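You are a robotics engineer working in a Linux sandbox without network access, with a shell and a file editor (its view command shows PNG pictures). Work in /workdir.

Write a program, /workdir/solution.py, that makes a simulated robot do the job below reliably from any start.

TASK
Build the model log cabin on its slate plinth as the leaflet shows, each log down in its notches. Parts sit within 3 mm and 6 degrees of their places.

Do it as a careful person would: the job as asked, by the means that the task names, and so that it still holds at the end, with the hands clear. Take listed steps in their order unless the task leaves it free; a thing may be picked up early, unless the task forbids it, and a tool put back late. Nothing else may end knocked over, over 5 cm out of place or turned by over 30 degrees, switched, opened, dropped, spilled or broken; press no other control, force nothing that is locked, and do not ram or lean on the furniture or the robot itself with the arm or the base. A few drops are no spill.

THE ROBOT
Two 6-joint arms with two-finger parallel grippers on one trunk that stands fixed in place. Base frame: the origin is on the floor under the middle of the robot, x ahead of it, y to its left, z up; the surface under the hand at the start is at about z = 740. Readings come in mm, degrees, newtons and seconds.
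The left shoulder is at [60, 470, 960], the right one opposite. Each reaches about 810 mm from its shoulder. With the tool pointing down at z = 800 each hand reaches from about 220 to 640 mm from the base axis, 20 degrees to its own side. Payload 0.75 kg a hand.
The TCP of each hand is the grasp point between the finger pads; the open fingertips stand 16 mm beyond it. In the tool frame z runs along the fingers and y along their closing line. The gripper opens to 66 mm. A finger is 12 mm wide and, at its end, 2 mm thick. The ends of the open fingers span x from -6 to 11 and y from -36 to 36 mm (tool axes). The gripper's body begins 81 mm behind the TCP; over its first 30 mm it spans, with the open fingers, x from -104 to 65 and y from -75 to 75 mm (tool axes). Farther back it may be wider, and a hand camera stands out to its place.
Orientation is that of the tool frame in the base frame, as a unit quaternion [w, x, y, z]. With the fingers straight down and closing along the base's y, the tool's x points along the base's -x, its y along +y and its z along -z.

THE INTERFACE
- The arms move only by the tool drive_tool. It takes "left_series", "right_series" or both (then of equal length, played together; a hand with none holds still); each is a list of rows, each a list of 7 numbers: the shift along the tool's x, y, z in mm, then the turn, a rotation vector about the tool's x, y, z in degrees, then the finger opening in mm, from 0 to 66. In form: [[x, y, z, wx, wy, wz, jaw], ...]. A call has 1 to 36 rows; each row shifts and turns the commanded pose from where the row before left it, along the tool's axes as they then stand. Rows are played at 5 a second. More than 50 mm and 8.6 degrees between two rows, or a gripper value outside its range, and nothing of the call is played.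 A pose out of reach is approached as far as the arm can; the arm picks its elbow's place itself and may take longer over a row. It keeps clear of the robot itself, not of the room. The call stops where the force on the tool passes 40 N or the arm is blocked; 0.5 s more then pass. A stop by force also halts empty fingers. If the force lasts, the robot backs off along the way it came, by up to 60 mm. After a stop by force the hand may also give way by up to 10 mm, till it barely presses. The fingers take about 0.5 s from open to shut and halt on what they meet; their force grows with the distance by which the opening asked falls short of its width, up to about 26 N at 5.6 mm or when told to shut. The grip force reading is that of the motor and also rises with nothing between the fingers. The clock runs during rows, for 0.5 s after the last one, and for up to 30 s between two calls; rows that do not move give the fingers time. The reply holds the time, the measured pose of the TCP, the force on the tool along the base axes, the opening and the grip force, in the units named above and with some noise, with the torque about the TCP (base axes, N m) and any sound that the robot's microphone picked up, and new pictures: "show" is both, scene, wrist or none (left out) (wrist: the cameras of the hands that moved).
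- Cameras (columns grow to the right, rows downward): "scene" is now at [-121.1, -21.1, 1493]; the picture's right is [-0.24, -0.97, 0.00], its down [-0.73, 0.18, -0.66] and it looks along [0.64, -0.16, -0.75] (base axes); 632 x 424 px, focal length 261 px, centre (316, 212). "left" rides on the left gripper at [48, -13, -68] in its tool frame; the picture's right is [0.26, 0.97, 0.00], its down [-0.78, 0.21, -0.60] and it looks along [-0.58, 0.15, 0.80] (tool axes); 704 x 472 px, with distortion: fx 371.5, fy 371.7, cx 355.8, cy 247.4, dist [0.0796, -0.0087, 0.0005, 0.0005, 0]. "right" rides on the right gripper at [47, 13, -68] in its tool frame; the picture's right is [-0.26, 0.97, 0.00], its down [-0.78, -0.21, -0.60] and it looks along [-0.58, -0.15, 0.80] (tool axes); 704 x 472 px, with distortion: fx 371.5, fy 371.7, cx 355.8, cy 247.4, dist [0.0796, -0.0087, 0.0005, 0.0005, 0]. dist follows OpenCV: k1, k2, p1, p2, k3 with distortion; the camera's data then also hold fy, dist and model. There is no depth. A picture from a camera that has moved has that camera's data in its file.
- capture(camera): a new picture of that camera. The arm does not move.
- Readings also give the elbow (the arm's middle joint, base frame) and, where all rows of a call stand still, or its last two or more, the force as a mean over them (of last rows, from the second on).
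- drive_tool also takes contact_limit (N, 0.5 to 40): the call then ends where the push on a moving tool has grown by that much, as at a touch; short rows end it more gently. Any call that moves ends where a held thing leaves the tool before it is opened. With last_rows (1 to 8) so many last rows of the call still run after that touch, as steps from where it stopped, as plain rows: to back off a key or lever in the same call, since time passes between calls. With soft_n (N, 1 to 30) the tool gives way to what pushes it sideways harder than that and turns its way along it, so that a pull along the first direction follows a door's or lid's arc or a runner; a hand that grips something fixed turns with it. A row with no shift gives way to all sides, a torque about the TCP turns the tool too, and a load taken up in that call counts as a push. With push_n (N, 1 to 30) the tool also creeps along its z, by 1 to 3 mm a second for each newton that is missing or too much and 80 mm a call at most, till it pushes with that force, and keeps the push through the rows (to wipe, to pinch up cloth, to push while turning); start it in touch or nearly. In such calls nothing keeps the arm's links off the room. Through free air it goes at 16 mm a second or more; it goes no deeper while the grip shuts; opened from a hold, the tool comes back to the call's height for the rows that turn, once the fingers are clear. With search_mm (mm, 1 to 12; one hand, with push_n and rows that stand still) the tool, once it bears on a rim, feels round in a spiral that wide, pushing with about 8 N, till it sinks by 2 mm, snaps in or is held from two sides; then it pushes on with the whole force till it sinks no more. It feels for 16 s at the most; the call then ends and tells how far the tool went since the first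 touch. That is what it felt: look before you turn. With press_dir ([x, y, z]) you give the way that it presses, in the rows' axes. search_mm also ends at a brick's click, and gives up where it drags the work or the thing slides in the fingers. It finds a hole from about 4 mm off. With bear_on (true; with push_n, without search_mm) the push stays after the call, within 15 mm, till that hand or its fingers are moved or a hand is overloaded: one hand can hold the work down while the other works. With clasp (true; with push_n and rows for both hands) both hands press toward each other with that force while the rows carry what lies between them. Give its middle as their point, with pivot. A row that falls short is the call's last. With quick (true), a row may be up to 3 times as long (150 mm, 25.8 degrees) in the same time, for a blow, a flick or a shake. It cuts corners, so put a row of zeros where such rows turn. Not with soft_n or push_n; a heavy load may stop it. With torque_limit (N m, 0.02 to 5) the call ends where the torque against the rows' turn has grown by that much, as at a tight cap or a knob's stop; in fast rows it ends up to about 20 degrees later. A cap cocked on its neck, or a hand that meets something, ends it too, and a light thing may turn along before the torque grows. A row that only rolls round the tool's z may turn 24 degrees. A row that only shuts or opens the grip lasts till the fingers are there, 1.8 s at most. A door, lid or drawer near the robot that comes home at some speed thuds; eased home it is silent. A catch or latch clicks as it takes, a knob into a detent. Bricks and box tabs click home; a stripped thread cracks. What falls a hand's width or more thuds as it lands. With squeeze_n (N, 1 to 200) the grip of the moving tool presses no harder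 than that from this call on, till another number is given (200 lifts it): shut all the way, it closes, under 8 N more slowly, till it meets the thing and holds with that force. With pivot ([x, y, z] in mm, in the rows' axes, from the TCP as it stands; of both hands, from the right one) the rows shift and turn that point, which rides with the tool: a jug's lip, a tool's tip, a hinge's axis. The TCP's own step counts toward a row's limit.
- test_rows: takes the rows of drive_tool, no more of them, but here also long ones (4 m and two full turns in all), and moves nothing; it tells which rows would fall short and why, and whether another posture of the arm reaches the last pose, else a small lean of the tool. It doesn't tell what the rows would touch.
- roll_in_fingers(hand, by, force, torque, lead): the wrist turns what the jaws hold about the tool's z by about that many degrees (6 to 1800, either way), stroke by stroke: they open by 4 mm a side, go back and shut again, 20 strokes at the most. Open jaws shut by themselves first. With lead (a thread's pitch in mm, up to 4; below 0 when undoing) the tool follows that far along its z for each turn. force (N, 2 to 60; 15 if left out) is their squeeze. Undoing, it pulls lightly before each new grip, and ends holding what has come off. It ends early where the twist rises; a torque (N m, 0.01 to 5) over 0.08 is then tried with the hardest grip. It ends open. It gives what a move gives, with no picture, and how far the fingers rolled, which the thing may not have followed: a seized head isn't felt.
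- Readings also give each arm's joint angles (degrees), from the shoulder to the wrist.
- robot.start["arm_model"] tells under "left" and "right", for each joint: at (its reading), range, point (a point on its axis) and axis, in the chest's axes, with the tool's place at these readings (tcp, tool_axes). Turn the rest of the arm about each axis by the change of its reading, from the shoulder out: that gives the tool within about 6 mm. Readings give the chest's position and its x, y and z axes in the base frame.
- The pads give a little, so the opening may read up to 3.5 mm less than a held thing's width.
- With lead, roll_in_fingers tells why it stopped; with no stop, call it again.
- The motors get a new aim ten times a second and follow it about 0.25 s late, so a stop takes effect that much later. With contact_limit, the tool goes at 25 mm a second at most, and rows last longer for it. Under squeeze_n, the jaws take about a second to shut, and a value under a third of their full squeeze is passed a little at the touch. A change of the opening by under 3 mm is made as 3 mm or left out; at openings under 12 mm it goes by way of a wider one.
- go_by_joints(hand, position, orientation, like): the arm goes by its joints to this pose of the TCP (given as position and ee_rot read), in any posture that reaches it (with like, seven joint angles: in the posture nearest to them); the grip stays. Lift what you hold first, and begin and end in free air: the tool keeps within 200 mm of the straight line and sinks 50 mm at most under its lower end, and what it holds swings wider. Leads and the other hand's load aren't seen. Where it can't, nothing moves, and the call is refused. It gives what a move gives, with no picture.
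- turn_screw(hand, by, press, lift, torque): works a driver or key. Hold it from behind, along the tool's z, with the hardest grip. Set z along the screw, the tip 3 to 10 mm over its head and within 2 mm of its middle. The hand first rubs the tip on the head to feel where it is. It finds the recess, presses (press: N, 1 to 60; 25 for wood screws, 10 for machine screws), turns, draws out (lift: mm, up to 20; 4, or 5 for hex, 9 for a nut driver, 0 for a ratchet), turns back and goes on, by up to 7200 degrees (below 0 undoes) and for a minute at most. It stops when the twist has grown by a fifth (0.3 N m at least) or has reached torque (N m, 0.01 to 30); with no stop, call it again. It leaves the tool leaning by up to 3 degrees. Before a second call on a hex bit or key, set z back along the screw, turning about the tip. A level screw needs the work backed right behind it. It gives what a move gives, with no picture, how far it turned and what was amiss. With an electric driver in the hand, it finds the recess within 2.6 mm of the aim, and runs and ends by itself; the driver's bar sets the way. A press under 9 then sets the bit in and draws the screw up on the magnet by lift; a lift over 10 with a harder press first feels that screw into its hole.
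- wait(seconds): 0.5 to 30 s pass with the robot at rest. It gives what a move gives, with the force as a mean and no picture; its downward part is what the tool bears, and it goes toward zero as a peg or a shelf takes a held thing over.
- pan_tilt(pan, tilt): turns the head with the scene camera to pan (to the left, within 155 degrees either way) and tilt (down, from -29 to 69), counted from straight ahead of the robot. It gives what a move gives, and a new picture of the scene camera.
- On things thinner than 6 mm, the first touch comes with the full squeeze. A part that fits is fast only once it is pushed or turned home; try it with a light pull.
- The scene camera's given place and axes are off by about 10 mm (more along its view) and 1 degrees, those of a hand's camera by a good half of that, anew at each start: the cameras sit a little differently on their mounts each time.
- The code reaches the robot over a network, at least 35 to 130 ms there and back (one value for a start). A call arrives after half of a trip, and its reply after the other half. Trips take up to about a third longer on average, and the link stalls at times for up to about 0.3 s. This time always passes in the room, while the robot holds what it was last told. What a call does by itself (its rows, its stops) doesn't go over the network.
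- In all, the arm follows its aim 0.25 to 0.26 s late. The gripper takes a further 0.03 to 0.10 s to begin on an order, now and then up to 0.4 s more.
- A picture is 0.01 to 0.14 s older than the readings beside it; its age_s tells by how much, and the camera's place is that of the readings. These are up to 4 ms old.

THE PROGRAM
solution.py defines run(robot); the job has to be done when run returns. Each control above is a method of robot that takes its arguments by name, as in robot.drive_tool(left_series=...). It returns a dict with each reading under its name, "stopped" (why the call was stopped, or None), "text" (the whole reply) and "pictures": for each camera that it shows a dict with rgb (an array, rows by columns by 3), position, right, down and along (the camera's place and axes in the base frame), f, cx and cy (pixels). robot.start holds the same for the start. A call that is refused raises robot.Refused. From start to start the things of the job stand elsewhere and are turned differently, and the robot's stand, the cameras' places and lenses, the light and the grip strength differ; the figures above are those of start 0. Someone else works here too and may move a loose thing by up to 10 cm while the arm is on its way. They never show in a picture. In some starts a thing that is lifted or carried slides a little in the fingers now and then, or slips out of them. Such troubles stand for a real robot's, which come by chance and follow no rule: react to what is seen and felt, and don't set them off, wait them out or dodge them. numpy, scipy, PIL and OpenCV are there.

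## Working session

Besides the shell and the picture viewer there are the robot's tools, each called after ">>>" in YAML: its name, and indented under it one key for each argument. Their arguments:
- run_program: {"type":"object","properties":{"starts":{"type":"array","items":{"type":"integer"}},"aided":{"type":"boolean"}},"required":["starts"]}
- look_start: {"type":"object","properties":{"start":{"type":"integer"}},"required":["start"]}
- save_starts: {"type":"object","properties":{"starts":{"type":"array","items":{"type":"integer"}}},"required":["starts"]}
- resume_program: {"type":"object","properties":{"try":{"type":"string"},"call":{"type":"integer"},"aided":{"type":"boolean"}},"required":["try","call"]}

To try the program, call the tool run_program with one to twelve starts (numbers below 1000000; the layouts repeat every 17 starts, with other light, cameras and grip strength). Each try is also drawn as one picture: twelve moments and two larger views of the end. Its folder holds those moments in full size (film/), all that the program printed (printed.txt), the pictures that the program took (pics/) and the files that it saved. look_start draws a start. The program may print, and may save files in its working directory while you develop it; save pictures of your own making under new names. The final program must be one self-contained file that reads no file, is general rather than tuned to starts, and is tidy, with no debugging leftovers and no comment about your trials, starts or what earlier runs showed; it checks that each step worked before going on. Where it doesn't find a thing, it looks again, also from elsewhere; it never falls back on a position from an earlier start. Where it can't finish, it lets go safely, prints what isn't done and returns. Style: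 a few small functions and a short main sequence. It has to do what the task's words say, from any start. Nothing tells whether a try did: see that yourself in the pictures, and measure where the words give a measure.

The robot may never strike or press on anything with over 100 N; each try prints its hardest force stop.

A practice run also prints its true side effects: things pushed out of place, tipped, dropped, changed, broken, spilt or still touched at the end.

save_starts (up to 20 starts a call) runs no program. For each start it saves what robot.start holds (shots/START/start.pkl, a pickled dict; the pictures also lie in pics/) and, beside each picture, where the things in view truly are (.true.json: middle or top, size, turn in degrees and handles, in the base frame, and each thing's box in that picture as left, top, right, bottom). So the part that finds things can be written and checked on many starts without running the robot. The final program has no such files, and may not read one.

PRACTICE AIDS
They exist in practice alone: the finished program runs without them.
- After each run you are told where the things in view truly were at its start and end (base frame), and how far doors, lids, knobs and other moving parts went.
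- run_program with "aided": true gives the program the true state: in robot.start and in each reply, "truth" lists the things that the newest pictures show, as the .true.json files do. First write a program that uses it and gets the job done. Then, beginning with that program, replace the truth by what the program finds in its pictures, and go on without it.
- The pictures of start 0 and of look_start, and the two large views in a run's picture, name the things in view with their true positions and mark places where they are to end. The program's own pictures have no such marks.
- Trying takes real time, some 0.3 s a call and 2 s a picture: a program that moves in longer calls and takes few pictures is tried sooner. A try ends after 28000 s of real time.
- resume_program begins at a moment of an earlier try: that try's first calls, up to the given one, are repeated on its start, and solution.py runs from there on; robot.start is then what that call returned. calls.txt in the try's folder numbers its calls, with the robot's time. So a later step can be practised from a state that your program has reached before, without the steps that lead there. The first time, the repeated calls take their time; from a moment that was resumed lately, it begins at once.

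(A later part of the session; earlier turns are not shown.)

```bash
cd /workdir/src && cat f_finding.py g_planning.py
```

```text
# ---------------------------------------------------------------- finding things

LEVEL, FREE = np.array([1, 1, 1e-4, 1e-4, 1e-4, 1]), np.ones(6)
SEEN, GLIMPSED = .55, .3  # the share of its outline that a thing must show to be found, and to be found again


def fit_mount(view):
    """Finds how the camera sits on the hand from the fingers in its picture."""
    arm, gap = view.arm, norm(view.fingers[0].T[:3, 3] - view.fingers[1].T[:3, 3])
    both, fits, view.fingers = Shape(finger(1, gap) + finger(-1, gap)), [], []
    while len(fits) < 40 and (len(fits) < 6 or max(share for share, _ in fits) < .55):
        hand = Thing(both, pose(RANDOM.normal(0, 4 * bool(fits), 3)) @ view.tool)
        fits.append((fit([view], [hand], {hand: doubt([8, 8, 8, .15, .15, .15])}, [(12, 8, 5), (4, 2, 1)])[hand], hand.T))
    arm.mount = inv(max(fits, key=lambda f: f[0])[1]) @ view.T


def guess(eye, ray, witnesses, kind, rest, propped):
    """The pose on this ray from the eye in which the kind best suits the witnesses' colours, resting that way on a floor
    or else propped up on something."""
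    def score(poses):
        astray = norm(np.cross(apply(poses, points[:60]) - eye, unit(ray)), axis=2).min(1) > max(11, kind.size / 12)
        return sum(canvas.votes(kind, poses) for canvas in witnesses) - 1e3 * astray
    n, points = 6000 if propped else 1200, kind.skin[0][kind.skin[2] == kind.paint]
    R = rot(RANDOM.uniform(0, 360, (n, 1)) * Z) @ rot(RANDOM.laplace(0, 12 * propped, (n, 3))) @ rest
    floor = RANDOM.choice(FLOORS, n) + RANDOM.uniform(0, 125 * propped, n) - (R[:, 2] @ kind.corners.T).min(1)
    spot = np.einsum('nij,nj->ni', R, RANDOM.choice(points, n))
    spreads = [(FREE if propped else LEVEL) * [kind.size / 20, kind.size / 30, 4, 5, 5, 6] * s for s in (2, 1.5, 1, .6, .4, .25)]
    return climb(score, pose(meet(eye, ray, (floor if kind.grips else TABLE) + spot[:, 2]) - spot, R),
                 spreads + [FREE * s for s in (2, 2, 1) if kind.grips])


def settle(thing, within=2.5):
    """Makes a thing that is about level on one of the floors lie exactly so; tells whether it is."""
    kind = thing.kind
    ups = (kind.rests[:, None] @ kind.alike[:, :3, :3])[:, :, 2].reshape(-1, 3) @ thing.T[:3, :3].T
    T = nudge(thing.T, np.r_[0, 0, 0, np.degrees(np.cross(ups[ups[:, 2].argmax()], Z))])
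    above = apply(T, kind.corners)[:, 2].min() - FLOORS if kind.grips else T[2, 3:] - TABLE
    T[2, 3] -= above[np.abs(above).argmin()]
    level = apart(kind, T, thing.T) < within
    thing.T = T if level else thing.T
    return level


def apart(kind, A, B):
    """How far a corner of the kind moves at most between two poses."""
    return norm(apply(A, kind.corners) - apply(B, kind.corners), axis=-1).max(-1)


def refit(thing, views, things, width=5, ways=FREE):
    """Fits one thing to the views; returns the share of its outline that was found."""
    scene = [thing, *(t for t in things if t is not thing)]
    fit(views, scene, {thing: doubt(width * ways)}, [(width, 4), (3, 2)], [thing])
    return fit(views, scene, {thing: doubt(3 * (LEVEL if settle(thing) else FREE))}, [(3, 1.2)], [thing])[thing]


def mottle(logs, views, things):
    """For each of these guesses at one log, how unevenly lit its faces would be round the notches."""
    sums, count = np.zeros(len(logs)), 1
    for view, end in itertools.product(views, (1, -1)):
        scene = view.scene(things + logs)
        p = apply(scene[logs[0]][1], RANDOM.uniform(-1, 1, (1200, 3)) * [16, 9, 9] + end * (logs[0].kind.high[0] - 22) * X)
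        p = p[(p[:, 2] > 20) & view.at(view.valid, view.pixels(p))]
        hits = [cast([scene.pop(log)], p / p[:, 2:]) for log in logs]
        shown = np.max([depth for depth, _, _ in hits], 0) < cast(scene.values(), p / p[:, 2:])[0]
        light = np.log(np.abs(view.at(view.rgb, view.pixels(p[shown]))[:, 0]) + 10)
        for k, (_, _, normals) in enumerate(hits if len(light) > 200 else []):
            face = np.unique(normals[shown] @ [1, 3.1, 7.7], return_inverse=True)[1]
            sums[k] += len(light) * np.log(np.var(light - (np.bincount(face, light) / np.bincount(face))[face]) + 1e-4)
        count += len(light)
    return sums / count


def try_sides(thing, views, things, width=3, ways=FREE):
    """Like refit, but also tries a log on its other sides."""
    if thing.kind not in LOGS:
        return refit(thing, views, things, width, ways)
    others = [t for t in things if t is not thing]
    trials = [Thing(thing.kind, thing.T @ pose(R=roll)) for roll in thing.kind.rests]
    shares = np.array([refit(trial, views, others, width, ways) for trial in trials])
    likely = [.1 * (abs(trial.T[2, 1]) < .38) + .05 * (trial is trials[0]) for trial in trials]
    best = np.argmax(shares + likely - mottle(trials, views, others) / 2)
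    P('  sides', thing.kind.name, shares, mottle(trials, views, others), np.array([t.T[2, 2] for t in trials]), best) ##
    thing.T = trials[best].T
    return shares[best]


def try_lengths(log, views, things):
    """Makes a log as long, and shifts it along itself as far, as suits the colours best."""
    canvases = [Canvas(view, [t for t in things if t is not log] + ROOM[1:]) for view in views]
    trials = [Thing(kind, log.T @ pose(x * X)) for kind in LOGS for x in np.linspace(-35, 35, 9)]
    best = max(trials, key=lambda trial: sum(canvas.gain(trial).sum() for canvas in canvases))
    if best.kind is not log.kind or norm(best.middle - log.middle) > 1: P('  length', log.kind.name, log.middle, '->', best.kind.name, best.middle) ##
    log.kind, log.T = best.kind, best.T


def nearest(views, thing, count):
    return sorted(views, key=lambda view: norm(view.T[:3, 3] - thing.middle))[:count]


def overlap(thing, things):
    points = apply(thing.T, thing.kind.skin[0])
    return -min(np.percentile(t.distance(points), 3) for t in things if t is not thing)


def missing(things, kinds):
    return sum(kind.count for kind in kinds) - sum(thing.kind in kinds for thing in things)


def stands(thing):
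    """The holder that an upright door or flagpole stands in."""
    return [Thing(STANDS[thing.kind], thing.T)] if thing.kind in STANDS and thing.T[2, 2] > .9 else []


def spot_things(views, things, kinds, propped=False):
    """The things of these kinds that the views show besides the known ones."""
    canvases, found = [Canvas(view, things + ROOM[1:]) for view in views], []
    for paint, family in itertools.groupby(kinds, lambda kind: kind.paint):
        family, duds = list(family), []
        while missing(things + found, family) > 0 and len(duds) < 14:
            patches = [(canvas, rays, meet(canvas.eye, rays.mean(0), TABLE + 25))
                       for canvas in canvases for rays in canvas.blobs(paint)]
            patches = [p for p in patches if sum(norm(p[2] - dud) < 40 for dud in duds) < 2]
            if not patches:
                break
            canvas, rays, place = max(patches, key=lambda p: len(p[1]) * RANDOM.uniform(.6, 1))
            witnesses = sorted(canvases, key=lambda c: -c.prospect(place) - 9 * (c is canvas))[:16 if paint == PAPER else 7]
            new = explain(canvas.eye, rays[int(len(rays) * RANDOM.uniform(.3, .7))], witnesses, family, things + found, propped)
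            new += [stand for thing in new for stand in stands(thing)]
            for thing, canvas in itertools.product(new, canvases):
                canvas.add(thing)
            found += new
            duds += [] if new else [place]
    return found


def explain(eye, ray, witnesses, kinds, things, propped):
    """A list with the thing that lies on this ray, or with none if colours and outline bear none out."""
    def gain(thing, paint=slice(None)):
        return sum(c.gain(thing)[paint].sum() for c in witnesses)
    guesses = [Thing(kind, guess(eye, ray, witnesses, kind, rest, propped and bool(kind.grips)))
               for kind in kinds for rest in kind.rests[:1 if kind in LOGS else None]]
    guesses += [Thing(g.kind, pose(g.middle, rot(180 * Z)) @ pose(-g.middle) @ g.T) for g in guesses if g.kind in (PLINTH, ROOF)]
    guesses += [Thing(GABLE, pose((*g.middle[:2], FLOORS[1]), rot(np.degrees(np.arctan2(g.T[1, 0], g.T[0, 0])) * Z)))
                for g in guesses if g.kind is SHORT]
    bar = .6 * max(1, *map(gain, guesses))
    shares = {g: refit(g, [c.view for c in witnesses], things + stands(g), 3 + g.kind.size / 25)
              for g in guesses if gain(g) > bar and gain(g, g.kind.paint) > 0}
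    P('  explain', *['| %s %d/%d %.2f %s %s' % (g.kind.name, gain(g), gain(g, g.kind.paint), shares[g], g.T[:3, 3].round(), g.T[2, :3]) for g in shares]) ##
    sound = [g for g in shares if shares[g] > SEEN - .1 and gain(g, g.kind.paint) > 0
             and (not g.kind.grips or overlap(g, things + ROOM) < 5)]
    return sorted(sound, key=lambda g: -gain(g) * shares[g] ** 2 * (4 + settle(g)))[:1]


def calibrate(bench, views, passes):
    """Fits all things that aren't built in to these views; before the building has begun, also the arms' errors."""
    fixed = bench.cabin + bench.arms if bench.built else []
    things = {t: doubt(5 * (LEVEL if settle(t, 2.5 if t.kind.grips else np.inf) else FREE))
              for t in bench.things if t.kind.count and t not in fixed}
    arms = {arm: doubt(ARM_DOUBT) for arm in bench.arms if arm not in fixed}
    return fit(views, bench.things, things | arms | {view: doubt(STEADY + [.4]) for view in views}, passes, things)


def views_around(bench, place, arms):
    return [view for bearing in (180, 270, 0, 90) for view in bench.look(place + 50 * side(bearing, 90), 380, side(bearing), arms)]


def take_bearings(bench):
    """Finds the plinth, and from the views of it how each arm errs."""
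    for y in (-200, 200, -500, 500, -350, 0, 350):
        for first in spot_things(bench.look((430, y, TABLE), 400, side(180, 10)), [], [PLINTH]):
            views = [view for arm in bench.arms for view in views_around(bench, first.middle, [arm])]
            seen = {view: plinth.T for view in views for plinth in spot_things([view], [], [PLINTH])}
            poses = np.array([first.T, *seen.values()])
            plinth = Thing(PLINTH, min(poses, key=lambda T: apart(PLINTH, T, poses).sum()))
            settle(plinth, np.inf)
            views = [view for view in seen if apart(PLINTH, seen[view], plinth.T) < 75]
            P('bearings', [(v.arm.name, round(apart(PLINTH, seen[v], plinth.T))) for v in seen]) ##
            if len(views) > 3 and {view.arm for view in views} == set(bench.arms):
                for view in views:
                    view.error[:6] = offset(plinth.T @ inv(seen[view]) @ view.T, view.T)
                bench.things = [plinth]
                calibrate(bench, views, [(3,), (4, 2), (2, 1)])
                return views
    raise Failed('the plinth is not to be seen')


def check_plinth(bench):
    """Looks whether the plinth is still in its place, and finds it again if not; returns the views."""
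    plinth, before = bench.plinth, bench.plinth.T
    views = views_around(bench, plinth.middle, bench.arms)
    share = refit(plinth, views, bench.things)
    P('plinth %.2f' % share, offset(plinth.T, before)) ##
    if share < SEEN:
        plinth.T = next((found.T for found in spot_things(views, [], [PLINTH])), before)
    for part in bench.built.values():
        part.T = plinth.T @ inv(before) @ part.T
    return views


def sweep(bench, number):
    """Views of the table on both sides of the plinth; each further sweep is wider and from other sides."""
    ys = np.clip(bench.plinth.T[1, 3] + np.linspace(-1, 1, 8 + number) * (420 + 80 * number), -800, 800)
    rows = [(260, 0, ys), (390, 90 + 180 * number, ys[::-1]), (520 + 30 * number, 180, ys)]
    bench.room = [*ROOM, UNSEEN, Thing(SITE, bench.plinth.T)]
    try:
        return [view for x, bearing, row in rows for k, y in enumerate(row)
                for view in bench.look((x, y, TABLE), 300, side(bearing + 40 * (-1) ** (k + number), 20 + 5 * number))]
    finally:
        bench.room = ROOM


def take_stock(bench, views, propped, lenience):
    """Adds the things that the views show, and keeps those whose outlines bear them out; tells whether the kit adds up."""
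    bench.things += spot_things(views, bench.things, KINDS, propped)
    for part in bench.loose:
        if part.kind in LOGS:
            try_lengths(part, nearest(views, part, 16), bench.things)
    shares = calibrate(bench, views, [(5, 3), (2, 1.2)])
    P('survey', ' | '.join('%s %.2f' % (t.kind.name, shares[t]) for t in shares if t not in bench.cabin and t.kind.count)) ##
    usual = np.median([shares[t] for t in bench.loose] or 0)
    sure = [t for t in shares if t not in bench.cabin and missing(bench.things, [t.kind]) >= 0
            and shares[t] > max(SEEN, usual * {LONG: .88, SHORT: .88, GABLE: .8}.get(t.kind, 0)) - lenience]
    bench.things = bench.cabin + sure + [stand for thing in sure for stand in stands(thing)]
    return not missing(bench.things, KINDS)


def survey(bench, views):
    """Finds all loose things anew, looking again until the kit adds up."""
    bench.go_home()
    views, number = views + sweep(bench, 0), 0
    bench.things = bench.cabin + [t for t in bench.loose if Thing(SITE, bench.plinth.T).distance([t.middle]) < 0]
    while not any(take_stock(bench, views, propped, .04 * number) for propped in (False, False, True)) and number < 3:
        number += 1
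        views += sweep(bench, number)
    for part in bench.loose:
        try_sides(part, nearest(views, part, 6), bench.things)


# ---------------------------------------------------------------- choosing grips

HOPELESS = 90.  # no plan may cost more


def crowding(gaps):
    return np.maximum(3 - gaps, 0) ** 2 / 3


def back(T, distance):
    return T @ pose(-distance * Z)


def raised(T, height):
    return pose(height * Z) @ T


def access(bench, arm, tools, jaws, things):
    """What it costs to work at each tool pose with the jaws that wide, among these things."""
    q = arm.solve(np.array([tools, back(tools, 25), back(tools, 60), raised(tools, 50)]))
    cost = strain(q).max(0) + 3 * (1 + tools[..., 2, 2])
    cost[(cost > 25) | (tools[..., 2, 2] > .3)] = np.inf
    for jaw in np.unique(jaws):
        k = np.isfinite(cost) & (jaws == jaw)
        if k.any():
            cost[k] += crowding(np.min([bench.gaps(arm, p[k], jaw, things=things) for p in q[:3]], 0)).sum(-1)
    return cost


@cache
def passing(kind):
    """What it costs to take a part in each way (second and third index) out of each grip (first index)."""
    balls = np.array([hand_balls(width) for width in kind.widths])
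    centres, radii = apply(kind.tools, balls[..., :3]), balls[0, :, 3]
    gaps = np.array([between(centres, radii, holder, radii) for holder in centres[0]])
    facing = np.einsum('gi,sti->gst', kind.tools[0, :, :3, 2], kind.tools[..., :3, 2])
    return np.where(gaps > 2, 8 + kind.costs + crowding(gaps - 5) + 2 * np.maximum(facing + .6, 0) ** 2, np.inf)


def prospects(bench, part, seat):
    """For each arm and grip, what it costs to get the part to its seat: at once, and by way of the other hand."""
    kind, things = part.kind, [t for t in bench.things if t is not part]
    direct = {arm: access(bench, arm, seat @ kind.tools, kind.widths + 16, things).min(0) for arm in bench.arms}
    onward = {arm: np.inf for arm in bench.arms}
    for _ in range(3):
        onward = {bench.other(arm): (passing(kind) + np.minimum(direct[arm], onward[arm])).min((1, 2)) for arm in bench.arms}
    return direct, onward


def plan_pick(bench, parts, seat):
    """The best of these parts to pick, with the arm (its jaws set), the grip and the tool's pose in the part's frame.
    A log or gable may be taken a little canted, as the fingers turn it square. After setbacks the choice varies."""
    kind, options = parts[0].kind, []
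    cants = (np.arange(-21, 22, 7) if kind.paint == LOG else np.zeros(1))[:, None, None]
    tools = nudge(kind.tools @ pose(PAD), cants[..., None] * np.r_[0 * X, X]) @ pose(-PAD)
    for part in parts:
        direct, onward = prospects(bench, part, seat)
        height = max(apply(part.T, kind.corners)[:, 2].min(), FLOORS[0 if settle(part) else 1])
        floor = Thing(ROOM[0].kind, pose((height - TABLE) * Z))
        for arm, more in itertools.product(bench.arms, (16, 7)):
            cost = (access(bench, arm, part.T @ tools, kind.widths + more, [floor, *bench.things])
                    + np.minimum(direct[arm], onward[arm]) + kind.costs + (cants / 6) ** 2 + 14 / more)
            cost += RANDOM.uniform(0, 4 * bench.setbacks, len(kind.costs))
            for k in zip(*np.unravel_index(np.argsort(cost, None)[:40], cost.shape)):
                options.append((cost[k], part, arm, k[2], kind.widths[k[2]] + more, tools[k]))
    for cost, part, arm, grip, jaw, tool in sorted((o for o in options if o[0] < HOPELESS), key=lambda o: o[0]):
        if abs(arm.jaw - jaw) > 1:
            arm.set_jaw(jaw)
        if arm.allows([arm.solve(pose(-2 * X) @ back(part.T @ tool, d)) for d in (60, 30, -3)]):
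            P('plan', arm.name, kind.name, part.T[:3, 3], 'cost %.1f grip %d jaw %.0f' % (cost, grip, jaw), arm.solve(part.T @ tool), (part.T @ tool)[:3, 2], 'cant %.0f' % norm(offset(tool, kind.tools[:, grip])[:, 3:], axis=1).min()) ##
            return part, arm, grip, tool
    raise Failed(f'there is no way to grip the {kind.name}')


def plan_pass(bench, giver, worth):
    """The giver's posture for handing its part over, the taker's grip, and the taker's pose in the part's frame."""
    taker, kind, options = bench.other(giver), giver.load.kind, []
    costs = passing(kind)[giver.grip] + worth
    places = pose(RANDOM.uniform((300, -90, 840), (420, 90, 1000), (4000, 3)), Rotation.random(4000, RANDOM).as_matrix())
    q, away = giver.solve(places), giver.solve(back(places, 80))
    ease = np.maximum(strain(q), strain(away)) + (places[:, 2, 3] - TABLE) / 40 + np.abs(q - giver.q).max(1) / 100
    k = np.argsort(ease)[:700]
    k = k[bench.gaps(giver, np.array([q[k], away[k]]), 50, True).min((0, 2)) > 28]
    for twin, grip in zip(*np.unravel_index(np.argsort(costs, None)[:16], costs.shape)):
        tools = places[k] @ giver.hold @ kind.tools[twin, grip]
        p = taker.solve(np.array([tools, back(tools, 90)]))
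        cost = costs[twin, grip] + ease[k] + strain(p).max(0) + np.abs(p[0] - taker.q).max(1) / 100 + np.ptp(p, axis=0).max(1) / 30
        options += [(cost[j], q[k[j]], p[:, j], grip, kind.tools[twin, grip]) for j in np.argsort(cost)[:20]]
    things = [t for t in bench.things if t is not giver.load]
    for cost, q, p, grip, tool in sorted(options, key=lambda o: o[0]):
        if cost < HOPELESS and bench.gaps(taker, p, 50, things=things).min() > 28:
            P('pass', 'cost %.1f grip %d' % (cost, grip), q, p[0], giver.tool(q)[:3, 3]) ##
            return q, grip, tool
    raise Failed(f'there is no way to hand the {kind.name} over')
```

```bash
cd /workdir/src && cat h_skills.py i_main.py x_rec.py build.py ed.py
```

```text
# ---------------------------------------------------------------- handling the parts

SLIDING = np.array([1, 0, 1, 0, 1, 0])  # the ways in which a part can shift and turn between the fingers
PEG = 8  # a part that goes deeper than this into its seat fits it closely


def lag(owed, step, gone):
    """How far the aim has run ahead since the tool last followed it freely."""
    return 0 if gone > max(.6 * step, .8) else max(owed + step - gone, 0)


def steer(arm, goal, way, stride, within=np.inf, point=PAD, press=12):
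    """Creeps along the way, in steps that shrink to the stride, till a point of the tool is at the goal and that nearly
    in line, or till the aim has run press mm ahead. Returns how far the tool stays short."""
    (ahead, off), owed = arm.to_go(goal, way, point), 0
    for _ in range(20):
        if owed > press or ahead < .25 * stride + .3 and norm(off[:3]) < within:
            break
        step, before = np.clip(ahead, 0, max(stride, .35 * ahead)), ahead
        arm.creep(step * way, off, point)
        ahead, off = arm.to_go(goal, way, point)
        owed, within = lag(owed, step, before - ahead), within * (1.12 if step < 1 else 1)
        P('    creep %.1f -> %.1f owed %.1f' % (step, ahead, owed), off) ##
    return ahead


def withdraw(arm, way, distance, slowly=10):
    """Moves away in a straight line, slowly for the first mm."""
    start = arm.pose
    arm.take_up_slack(way)
    steer(arm, pose(slowly * way) @ start, way, 3)
    if steer(arm, pose(distance * way) @ start, way, distance / 2, press=20) > 20:
        raise Failed(f'the {arm.name} hand does not come free')


def sink(arm, target, touch, hover):
    """Lowers the load till it is less than hover mm above the target, or the aim runs touch mm ahead of it. A peg that
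    catches on the rim feels round in a spiral till it goes in, and then keeps to that line; other parts would drag the
    cabin along, and stop."""
    entry, point, goal = arm.load.kind.entry, arm.hold[:3, 3], target @ inv(arm.hold)
    arm.take_up_slack(-Z)
    steer(arm, raised(goal, entry + 7), -Z, 3, 1.2, point)
    ahead, owed, caught, aside, inside = arm.to_go(goal, -Z, point)[0], 0, 0, 0 * X, entry < PEG
    for _ in range(90):
        limit = touch if ahead < entry + 2.5 else 8
        caught = caught + 1 if owed > limit else caught * (entry > PEG)
        if ahead < hover or caught > (2 if entry < PEG else 40) or owed > limit and ahead < entry / 4:
            break
        if owed > limit and not inside:
            aside = rot(140 * caught ** .5 * Z) @ X * .35 * (caught - 1) ** .5
        step, before = np.clip(limit + .5 - owed, .1, 1.4), ahead
        arm.creep(-step * Z, arm.to_go(pose(aside) @ goal, -Z, point)[1], point)
        ahead, off = arm.to_go(goal, -Z, point)
        owed = lag(owed, step, before - ahead)
        if ahead < entry - 4 and not inside:
            aside, inside = -off[:3], True
        P('    sink %.1f -> %.1f owed %.1f caught %d' % (step, ahead, owed, caught), off, aside[:2], Rec.last[arm.name + '_wrist_force']) ##
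    P('  SUNK %.1f caught %d' % (ahead, caught), arm.to_go(goal, -Z, point)[1]) ##


def slid(hold, slide):
    return nudge(pose(PAD), slide * SLIDING) @ pose(-PAD) @ hold


def grasp(arm, part, grip, tool, T):
    """Goes in along the fingers to the part, which is at T, shuts them, and checks that they hold it."""
    goal, width = T @ tool, part.kind.widths[grip]
    arm.take_up_slack(goal[:3, 2])
    steer(arm, back(goal, 20), goal[:3, 2], 8, 1.5)
    if steer(arm, goal, goal[:3, 2], 3, press=7) < 7.5:
        arm.set_jaw(0)
    P('  gap', arm.gap, width) ##
    if not -4.5 < arm.gap - width < 3:
        let_go(arm, max(arm.gap, width + 8), 60)
        raise Failed(f'the fingers missed the {part.kind.name}')
    usual, holds = inv(part.kind.tools[0, grip]), inv(arm.pose) @ T @ part.kind.alike
    hold = holds[apart(part.kind, holds, usual).argmin()]
    arm.load, arm.grip, arm.hold = part, grip, slid(usual, offset(hold @ inv(usual) @ pose(PAD), pose(PAD)))


def let_go(arm, jaw, distance):
    arm.load = None
    arm.set_jaw(jaw)
    withdraw(arm, -arm.pose[:3, 2], distance)


def refit_load(arm, views, things, tries, unsure=()):
    """Finds from the views how the load sits in the fingers, also trying whether it has slid. An unsure view's own
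    place is fitted along with it."""
    part, tool, fits = arm.load, views[0].tool, []
    unknowns = {part: doubt([5, .3, 3, 1, 4, .6], tool[:3, :3])} | {view: doubt([2.5] * 3 + [.5] * 3 + [.2]) for view in unsure}
    while len(fits) < tries and (len(fits) < 4 or max(f[0] for f in fits) < SEEN):
        part.T = tool @ slid(arm.hold, RANDOM.normal(0, [6, 0, 3, 0, 10, 0]) * bool(fits))
        for view in unsure:
            view.error = np.zeros(7)
        share = fit(views, things, unknowns, [(14, 8), (6, 4), (3, 2), (1.2,)], [part])[part]
        fits.append((share - apart(part.kind, part.T, tool @ arm.hold) / 250, part.T, views[-1].error))
    share, part.T, views[-1].error = max(fits, key=lambda f: f[0])
    P('  hold %.2f %.2f' % (fits[0][0], share), offset(inv(tool) @ part.T, arm.hold), *(v.error for v in unsure), 'call', Rec.n) ##
    if share < GLIMPSED:
        raise Failed(f'the {part.kind.name} does not show in the hand')
    arm.hold = inv(tool) @ part.T


def pick(bench, parts, seat):
    """Picks one of these parts up; returns the arm that holds it."""
    for _ in range(4):
        part, arm, grip, tool = plan_pick(bench, parts, seat)
        bench.travel(arm, arm.solve(back(part.T @ tool, 60)))
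        before = part.T
        share = try_sides(part, [bench.snap(arm)], bench.things, 8, LEVEL if settle(part) else FREE)
        P('  seen %.2f' % share, offset(part.T, before), 'call', Rec.n) ##
        if share < GLIMPSED:
            break
        if apart(part.kind, part.T @ part.kind.alike, before).min() < 6:
            grasp(arm, part, grip, tool, part.T)
            withdraw(arm, Z, 50, part.kind.entry + 4)
            return arm
        bench.travel(arm, arm.home)
    raise Failed(f'the {part.kind.name} is not where it was')


def hand_over(bench, giver, worth):
    """Passes the part to the other hand; returns that arm."""
    taker, part = bench.other(giver), giver.load
    posture, grip, tool = plan_pass(bench, giver, worth)
    bench.travel(giver, posture)
    taker.jaw = part.kind.widths[grip] + 20
    bench.travel(taker, taker.solve(back(part.T @ tool, 90)))
    taker.move([taker.solve(back(part.T @ tool, 55))])
    own, facing = bench.snap(giver), bench.snap(taker)
    reckoned = facing.T
    refit_load(giver, [own, facing], bench.things, 20, [facing])
    grasp(taker, part, grip, tool, reckoned @ inv(facing.T) @ part.T)
    let_go(giver, giver.gap + 20, 80)
    bench.travel(giver, giver.home)
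    return taker


def rise(kind, T, seat):
    """How far the highest corner stands above its place."""
    return (apply(T, kind.corners) - apply(seat, kind.corners))[:, 2].max()


def bearing_seat(bench, step):
    """The step's seat as the parts that bear it now stand, with the play in the notches used to bring it home."""
    kind, seat, bearers = STEPS[step].kind, bench.seat(step), STEPS[step].bearers
    drifts = [bench.built[s].T @ inv(bench.seat(s)) for s in bearers]
    if len(drifts) < 2:
        return drifts[0] @ seat if drifts else seat
    spots = apply(seat, np.clip(apply(inv(seat), [bench.seat(s)[:3, 3] for s in bearers]), kind.low, kind.high))
    moves, levers = np.array([apply(*pair) for pair in zip(drifts, spots)]) - spots, spots - spots.mean(0)
    drift = LEVEL * np.r_[moves.mean(0), np.degrees(np.cross(levers, moves).sum(0)) / (levers ** 2).sum()]
    return nudge(seat, drift - np.clip(drift, -.4, .4))


def take_aim(bench, step, twin, side_view, tries):
    """From the carrying hand's own view and the other's from the side, finds how the part sits in the fingers, and
    where its seat and its place in the leaflet are as that arm reckons."""
    arm = bench.other(side_view.arm)
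    view = bench.snap(arm)
    reckoned, views = view.T, {view: doubt([1.2, 1.2, 1, .25, .25, .3, .2]), side_view: doubt([5, 5, 5, 1, 1, 1, .2])}
    share = fit([side_view], bench.things, {side_view: views[side_view]}, [(14, 8), (6, 4), (3, 2)], [bench.plinth])[bench.plinth]
    if share < GLIMPSED:
        raise Failed('the plinth is not where it was')
    parts = {part: doubt(.5 * LEVEL) for part in bench.built.values()}
    fit(views, bench.things, views | parts, [(5, 3), (3, 2), (1.2,)], bench.cabin)
    P('  cabin %.2f' % share, view.error[:6], side_view.error[:6]) ##
    shift = reckoned @ inv(view.T)
    side_view.error[:6] = offset(shift @ side_view.T, side_view.arm.camera(side_view.q, side_view.arm.error))
    refit_load(arm, [view, side_view], bench.things, tries)
    seats = shift @ np.array([bearing_seat(bench, step), bench.seat(step)]) @ twin
    P('  aim: vs nominal', offset(arm.hold, inv(arm.load.kind.tools[0, arm.grip])), 'seat', inplinth(bench, seats[0], seats[1]), 'part', inplinth(bench, arm.load.T, seats[1]), 'rise %.1f' % rise(arm.load.kind, arm.load.T, seats[0])) ##
    return seats


def place(bench, arm, step):
    """Lowers the held part into its seat, and lets go once it is seen to be in. A part that rests on others is first
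    brought to its very place, just short of bearing on them, which also draws the cabin straight."""
    part, kind, seat, other = arm.load, arm.load.kind, bench.seat(step), bench.other(arm)
    jaw, things = kind.widths[arm.grip] + 16, [t for t in bench.things if t is not part]
    twin = kind.alike[access(bench, arm, seat @ kind.alike @ inv(arm.hold), jaw, things).argmin()]
    bench.travel(arm, arm.solve(raised(seat @ twin, kind.entry + 36) @ inv(arm.hold)))
    sights = np.vstack([apply(t.T, t.kind.skin[0][:40]) for t in (part, bench.plinth)])
    for side_view in bench.look(sights, (230, 270, 320, 380), [s * arm.pose[:3, 1] + .4 * Z for s in (1, -1)], [other]):
        P('  watch', other.q, arm.pose[:3, :3].T @ (side_view.T[:3, 3] - part.middle)) ##
        for touch in (2.3, 3.5, 4.7):
            sink(arm, take_aim(bench, step, twin, side_view, 20)[0], touch, 1.8 if STEPS[step].bearers else -2)
            seat, true_place = take_aim(bench, step, twin, bench.snap(other), 1)
            if rise(kind, part.T, seat) < 3 + kind.entry / 7:
                if STEPS[step].bearers:
                    steer(arm, raised(true_place, .8) @ inv(arm.hold), -Z, 1, .4, arm.hold[:3, 3], 2)
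                    P('  STRAIGHTENED', inplinth(bench, part.T, true_place)) ##
                let_go(arm, jaw, 45 + kind.entry)
                part.T = part.T @ inv(twin)
                return
            withdraw(arm, Z, 36, 6)
            side_view = bench.snap(other)
    raise Failed(f'the {kind.name} does not go in')


def put_down(bench, arm):
    """Lays the held part on a free spot of the table."""
    kind, n = arm.load.kind, 3000
    R = rot(RANDOM.uniform(0, 360, (n, 1)) * Z) @ RANDOM.choice(kind.rests, n) @ RANDOM.choice(kind.alike, n)[:, :3, :3]
    spots = RANDOM.uniform((270, -400, FLOORS[2]), (520, 400, FLOORS[2]), (n, 3)) + bench.plinth.T[1, 3] * Y
    tools = pose(spots - (R[:, 2] @ kind.corners.T).min(1)[:, None] * Z, R) @ inv(arm.hold)
    cost = strain(arm.solve(np.array([tools, raised(tools, 40)]))).max(0) + 6 * (1 + tools[:, 2, 2])
    k = np.argsort(cost)[:400]
    gaps = bench.gaps(arm, arm.solve(tools[k]), arm.gap + 16, True)
    tool = tools[k[np.argmin(cost[k] + crowding(gaps).sum(1) + np.maximum(30 - gaps, 0).sum(1) / 3)]]
    bench.travel(arm, arm.solve(raised(tool, 40)))
    arm.take_up_slack(-Z)
    steer(arm, tool, -Z, 8)
    steer(arm, raised(tool, -20), -Z, 3, press=7)
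    let_go(arm, arm.gap + 16, 45)


# ---------------------------------------------------------------- the job

TOLERANCE = 2.9


def get_ready(bench):
    """Brings both arms home and finds how their cameras sit and tint."""
    for arm in bench.arms[::-1]:
        arm.jaw = 30.
        arm.move([arm.home])
        arm.resync()
        fit_mount(bench.snap(arm))


def inspect(bench, step, limit):
    """Looks at a built part, and at its fellow in the course, from three sides; strikes off what is out of place by
    more than the limit. Tells whether all is well."""
    steps = [s for s in bench.built if STEPS[s].kind is STEPS[step].kind and STEPS[s].bearers == STEPS[step].bearers]
    middle, size = np.mean([bench.built[s].middle for s in steps], 0), STEPS[step].kind.size
    views = [view for bearing in ((-150, -90, -30) if STEPS[step].kind is DOOR else (-150, -30, 90))
             for view in bench.look(middle, 130 + .6 * size, bench.plinth.T[:3, :3] @ side(bearing, 35))]
    unknowns = ({part: doubt([.7, .7, .2, .15, .15, .5]) for part in bench.built.values()}
                | {bench.built[s]: doubt(3 * FREE) for s in steps} | {bench.plinth: doubt([.3, .3, .3, .12, .12, .1])}
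                | {view: doubt([1, 1, 1, .3, .3, .3, .2]) for view in views})
    shares = fit(views, bench.things, unknowns, [(6, 4), (3, 2), (1.2,)], bench.cabin)
    if shares[bench.plinth] < GLIMPSED:
        raise Failed('the plinth is not where it was')
    for s in steps:
        part, ideal = bench.built[s], Thing(STEPS[s].kind, bench.seat(s))
        P('INSPECT', s, part.kind.name, '%.2f %.2f' % (shares[part], shares[bench.plinth]), offset(inv(bench.plinth.T) @ part.T, STEPS[s].seat), 'off %.1f rise %.1f' % (norm(part.middle - ideal.middle), rise(part.kind, part.T, ideal.T)), 'call', Rec.n) ##
        if shares[part] < SEEN - .15 or norm(part.middle - ideal.middle) > limit or rise(part.kind, part.T, ideal.T) > 2.8:
            del bench.built[s]
    P('  ALL', ' '.join('%.1f' % norm(t.middle - Thing(t.kind, bench.seat(s)).middle) for s, t in sorted(bench.built.items())), 'tilt', np.degrees(bench.plinth.T[:2, 2]), 'z %.1f' % bench.plinth.T[2, 3]) ##
    return all(s in bench.built for s in steps)


def build(bench, step, limit):
    """Fetches the step's part, unless a hand holds it already, and sets it in its place on the parts that bear it."""
    kind, seat = STEPS[step].kind, bench.seat(step)
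    P('STEP', step, kind.name, 'call', Rec.n, 'time', Rec.time, 'cpu %.0f' % time.process_time(), time.strftime('%X')) ##
    arm = next((arm for arm in bench.arms if arm.load), None) or pick(bench, clear_site(bench, kind), seat)
    part = arm.load
    direct, onward = prospects(bench, part, seat)
    while direct[arm][arm.grip] > onward[arm][arm.grip]:
        taker = bench.other(arm)
        arm = hand_over(bench, arm, np.minimum(direct[taker], onward[taker]))
    place(bench, arm, step)
    bench.built[step] = part
    if not inspect(bench, step, limit):
        raise Failed(f'a {kind.name} is out of place')
    bench.go_home()


def clear_site(bench, kind):
    """Takes away what has strayed onto the cabin; returns the parts of this kind to choose from."""
    strays = sorted((t for t in bench.loose if norm((t.middle - bench.plinth.T[:3, 3])[:2]) < 90), key=lambda t: t.middle[2])
    while strays and [t.kind for t in strays] != [kind]:
        put_down(bench, pick(bench, strays[-1:], strays.pop().T))
    parts = strays or [t for t in bench.loose if t.kind is kind]
    if not parts:
        raise Failed(f'no {kind.name} is to be seen')
    return parts


def stand_back(bench):
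    """Brings both arms home from wherever they stopped, the empty hands first."""
    for arm in sorted(bench.arms, key=lambda arm: bool(arm.load)):
        with suppress(Failed, bench.robot.Refused):
            arm.set_jaw(0 if arm.load else arm.gap + 8)
        if not arm.at_home and bench.leeway(arm, arm.q).min() < 14:
            ways = np.array([Z, Z if arm.load else -arm.pose[:3, 2]])
            leeway = bench.leeway(arm, arm.solve(pose(ways[:, None] * np.arange(5, 50, 10)[:, None]) @ arm.pose))
            with suppress(Failed, bench.robot.Refused):
                withdraw(arm, ways[np.minimum(leeway, 14).sum((1, 2)).argmax()], 45)
        with suppress(Failed, bench.robot.Refused):
            arm.resync()
        with suppress(Failed, bench.robot.Refused):
            bench.travel(arm, arm.home)


def review(bench):
    """Inspects every part that nothing rests on, and what lay under those that are struck off; tells whether all is well."""
    count, done = len(bench.built), set()
    while steps := set(bench.built).difference(done, *(STEPS[s].bearers for s in bench.built)):
        inspect(bench, max(steps), TOLERANCE)
        done.add(max(steps))
    return len(bench.built) == count


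def recover(bench):
    """Gets back to a known state. A part that is still held stays in the hand for two more tries."""
    loaded = [arm for arm in bench.arms if arm.load]
    if not (loaded and bench.setbacks % 3):
        for arm in loaded:
            put_down(bench, arm)
        views = check_plinth(bench)
        review(bench)
        survey(bench, views)


def assemble(bench):
    """Builds step by step, and starts afresh from what there is after each trouble."""
    while len(bench.troubles) < 20 and bench.setbacks < 7:
        try:
            if bench.troubles:
                stand_back(bench)
            if not bench.things:
                get_ready(bench)
                survey(bench, take_bearings(bench))
            elif bench.troubles:
                recover(bench)
            while len(bench.built) < len(STEPS):
                checkpoint(bench) ##
                first_go = max(bench.troubles, default=-2) < len(bench.built) - 1
                build(bench, min(set(range(len(STEPS))) - set(bench.built)), TOLERANCE - .5 * first_go)
            if review(bench):
                return
            raise Failed('a part has come out of place')
        except (Failed, ValueError, bench.robot.Refused) as trouble:
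            P('TROUBLE', trouble, 'call', Rec.n, '' if isinstance(trouble, Failed) else traceback.format_exc()) ##
            print(f'Trouble: {trouble}')
            bench.troubles.append(len(bench.built))
            if len(bench.troubles) >= TROUBLES or bench.setbacks >= 4: return ##


def finish(bench):
    """Lays down what is still held, clears the hands and tells what is left to do."""
    stand_back(bench)
    for arm in bench.arms:
        if arm.load:
            with suppress(Failed, bench.robot.Refused):
                put_down(bench, arm)
            stand_back(bench)
    left = [step.kind.name for k, step in enumerate(STEPS) if k not in bench.built]
    print('Not in place: ' + ', '.join(left) if left else 'The cabin is built.')
    P('END', left, 'call', Rec.n) ##


def run(robot):
    robot = Rec(robot) ##
    bench = Bench(robot)
    assemble(bench)
    finish(bench)


import pickle, time, os, traceback
cv2.setNumThreads(1)
np.set_printoptions(suppress=True, linewidth=200, precision=2)
_OUT = None
TROUBLES = 9
def P(*a):
    global _OUT
    _OUT = _OUT or open('out.txt', 'w')
    print(*a, file=_OUT, flush=True)
class Rec:
    n = time = 0
    def __init__(s, robot):
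        s.r = robot; s.start = robot.start; s.Refused = robot.Refused; s.f = open('rec.pkl', 'wb'); s.put('start', {}, s.start)
    def put(s, name, k, r):
        r = dict(r); r['pictures'] = {c: dict(p, rgb=cv2.imencode('.png', p['rgb'])[1]) for c, p in r.get('pictures', {}).items()}
        if name == 'capture':
            os.makedirs('st', exist_ok=True); pickle.dump(r.pop('pictures')[k['camera']] | dict(name=k['camera']), open('st/%d.pic' % Rec.n, 'wb'))
        pickle.dump((name, k, r), s.f); s.f.flush()
    def __getattr__(s, name):
        def call(**k):
            r = getattr(s.r, name)(**k); Rec.n += 1; Rec.last = r; Rec.time = r.get('time', Rec.time); s.put(name, k, r); return r
        return call
NAMED = {k.name: k for k in KINDS + list(STANDS.values())}
FIXED = dict(r0=ROOM[0], r1=ROOM[1], unseen=UNSEEN, site=SITE)
class Pk(pickle.Pickler):
    def persistent_id(s, o):
        if isinstance(o, Kind): return o.name
        if isinstance(o, Rec): return 'robot'
        if o is ROOM: return 'room'
        if isinstance(o, list) and o and getattr(o[0], 'ndim', 0) == 3: return 'colours'
        if isinstance(o, (Thing, Shape)) and o in FIXED.values(): return next(k for k in FIXED if FIXED[k] is o)
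        if isinstance(o, type) and o.__name__ in ('Bench', 'Arm', 'Thing', 'View'): return o.__name__
def checkpoint(bench):
    Pk(open('bench_%d.pkl' % Rec.n, 'wb')).dump(bench)
def note(bench):
    os.makedirs('st', exist_ok=True); Pk(open('st/%d.pkl' % Rec.n, 'wb')).dump(bench)
def restore(path, robot):
    u = type('U', (pickle.Unpickler,), dict(persistent_load=lambda s, k: (NAMED | FIXED | dict(colours=[0] * 6, robot=robot, room=ROOM, Bench=Bench, Arm=Arm, Thing=Thing, View=View))[k]))
    return u(open(path, 'rb')).load()
def inplinth(bench, A, B):
    return offset(inv(bench.plinth.T) @ A, inv(bench.plinth.T) @ B)
_run = run
def run(robot):
    try: _run(robot)
    except Exception: P('CRASH', traceback.format_exc())
"""build.py [final | extra files...]: concatenates the sources; lines ending in ## are dev-only."""
import sys,glob,os
os.chdir(os.path.dirname(os.path.abspath(__file__)))
s=''.join(open(f).read() for f in sorted(glob.glob('[a-w]_*.py')))
if sys.argv[1:]==['final']:
    s=''.join(l for l in s.splitlines(True) if not l.rstrip().endswith('##'))
elif sys.argv[1:2]==['resume']:
    s+=open('x_rec.py').read()+'''
def run(robot):
    Rec.n = %s
    bench = restore('/workdir/runs/%s/bench_%s.pkl', Rec(robot)); bench.troubles = []
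    assemble(bench)
'''%(sys.argv[3],sys.argv[2],sys.argv[3])+''.join(open(f).read() for f in sys.argv[4:])
else:
    s+=''.join(open(f).read() for f in ['x_rec.py']+sys.argv[1:])
compile(s,'solution.py','exec');open('../solution.py','w').write(s);print(s.count('\n'),'lines')
import os;os.chdir('/workdir/src')
def sub(f,a,b,n=1):
    s=open(f).read();assert s.count(a)>=1,(f,a);open(f,'w').write(s.replace(a,b) if n==0 else s.replace(a,b,n))
def cut(f,a,b,new):
    s=open(f).read();i=s.index(a);j=s.index(b,i) if b else len(s);open(f,'w').write(s[:i]+new+s[j:])
```

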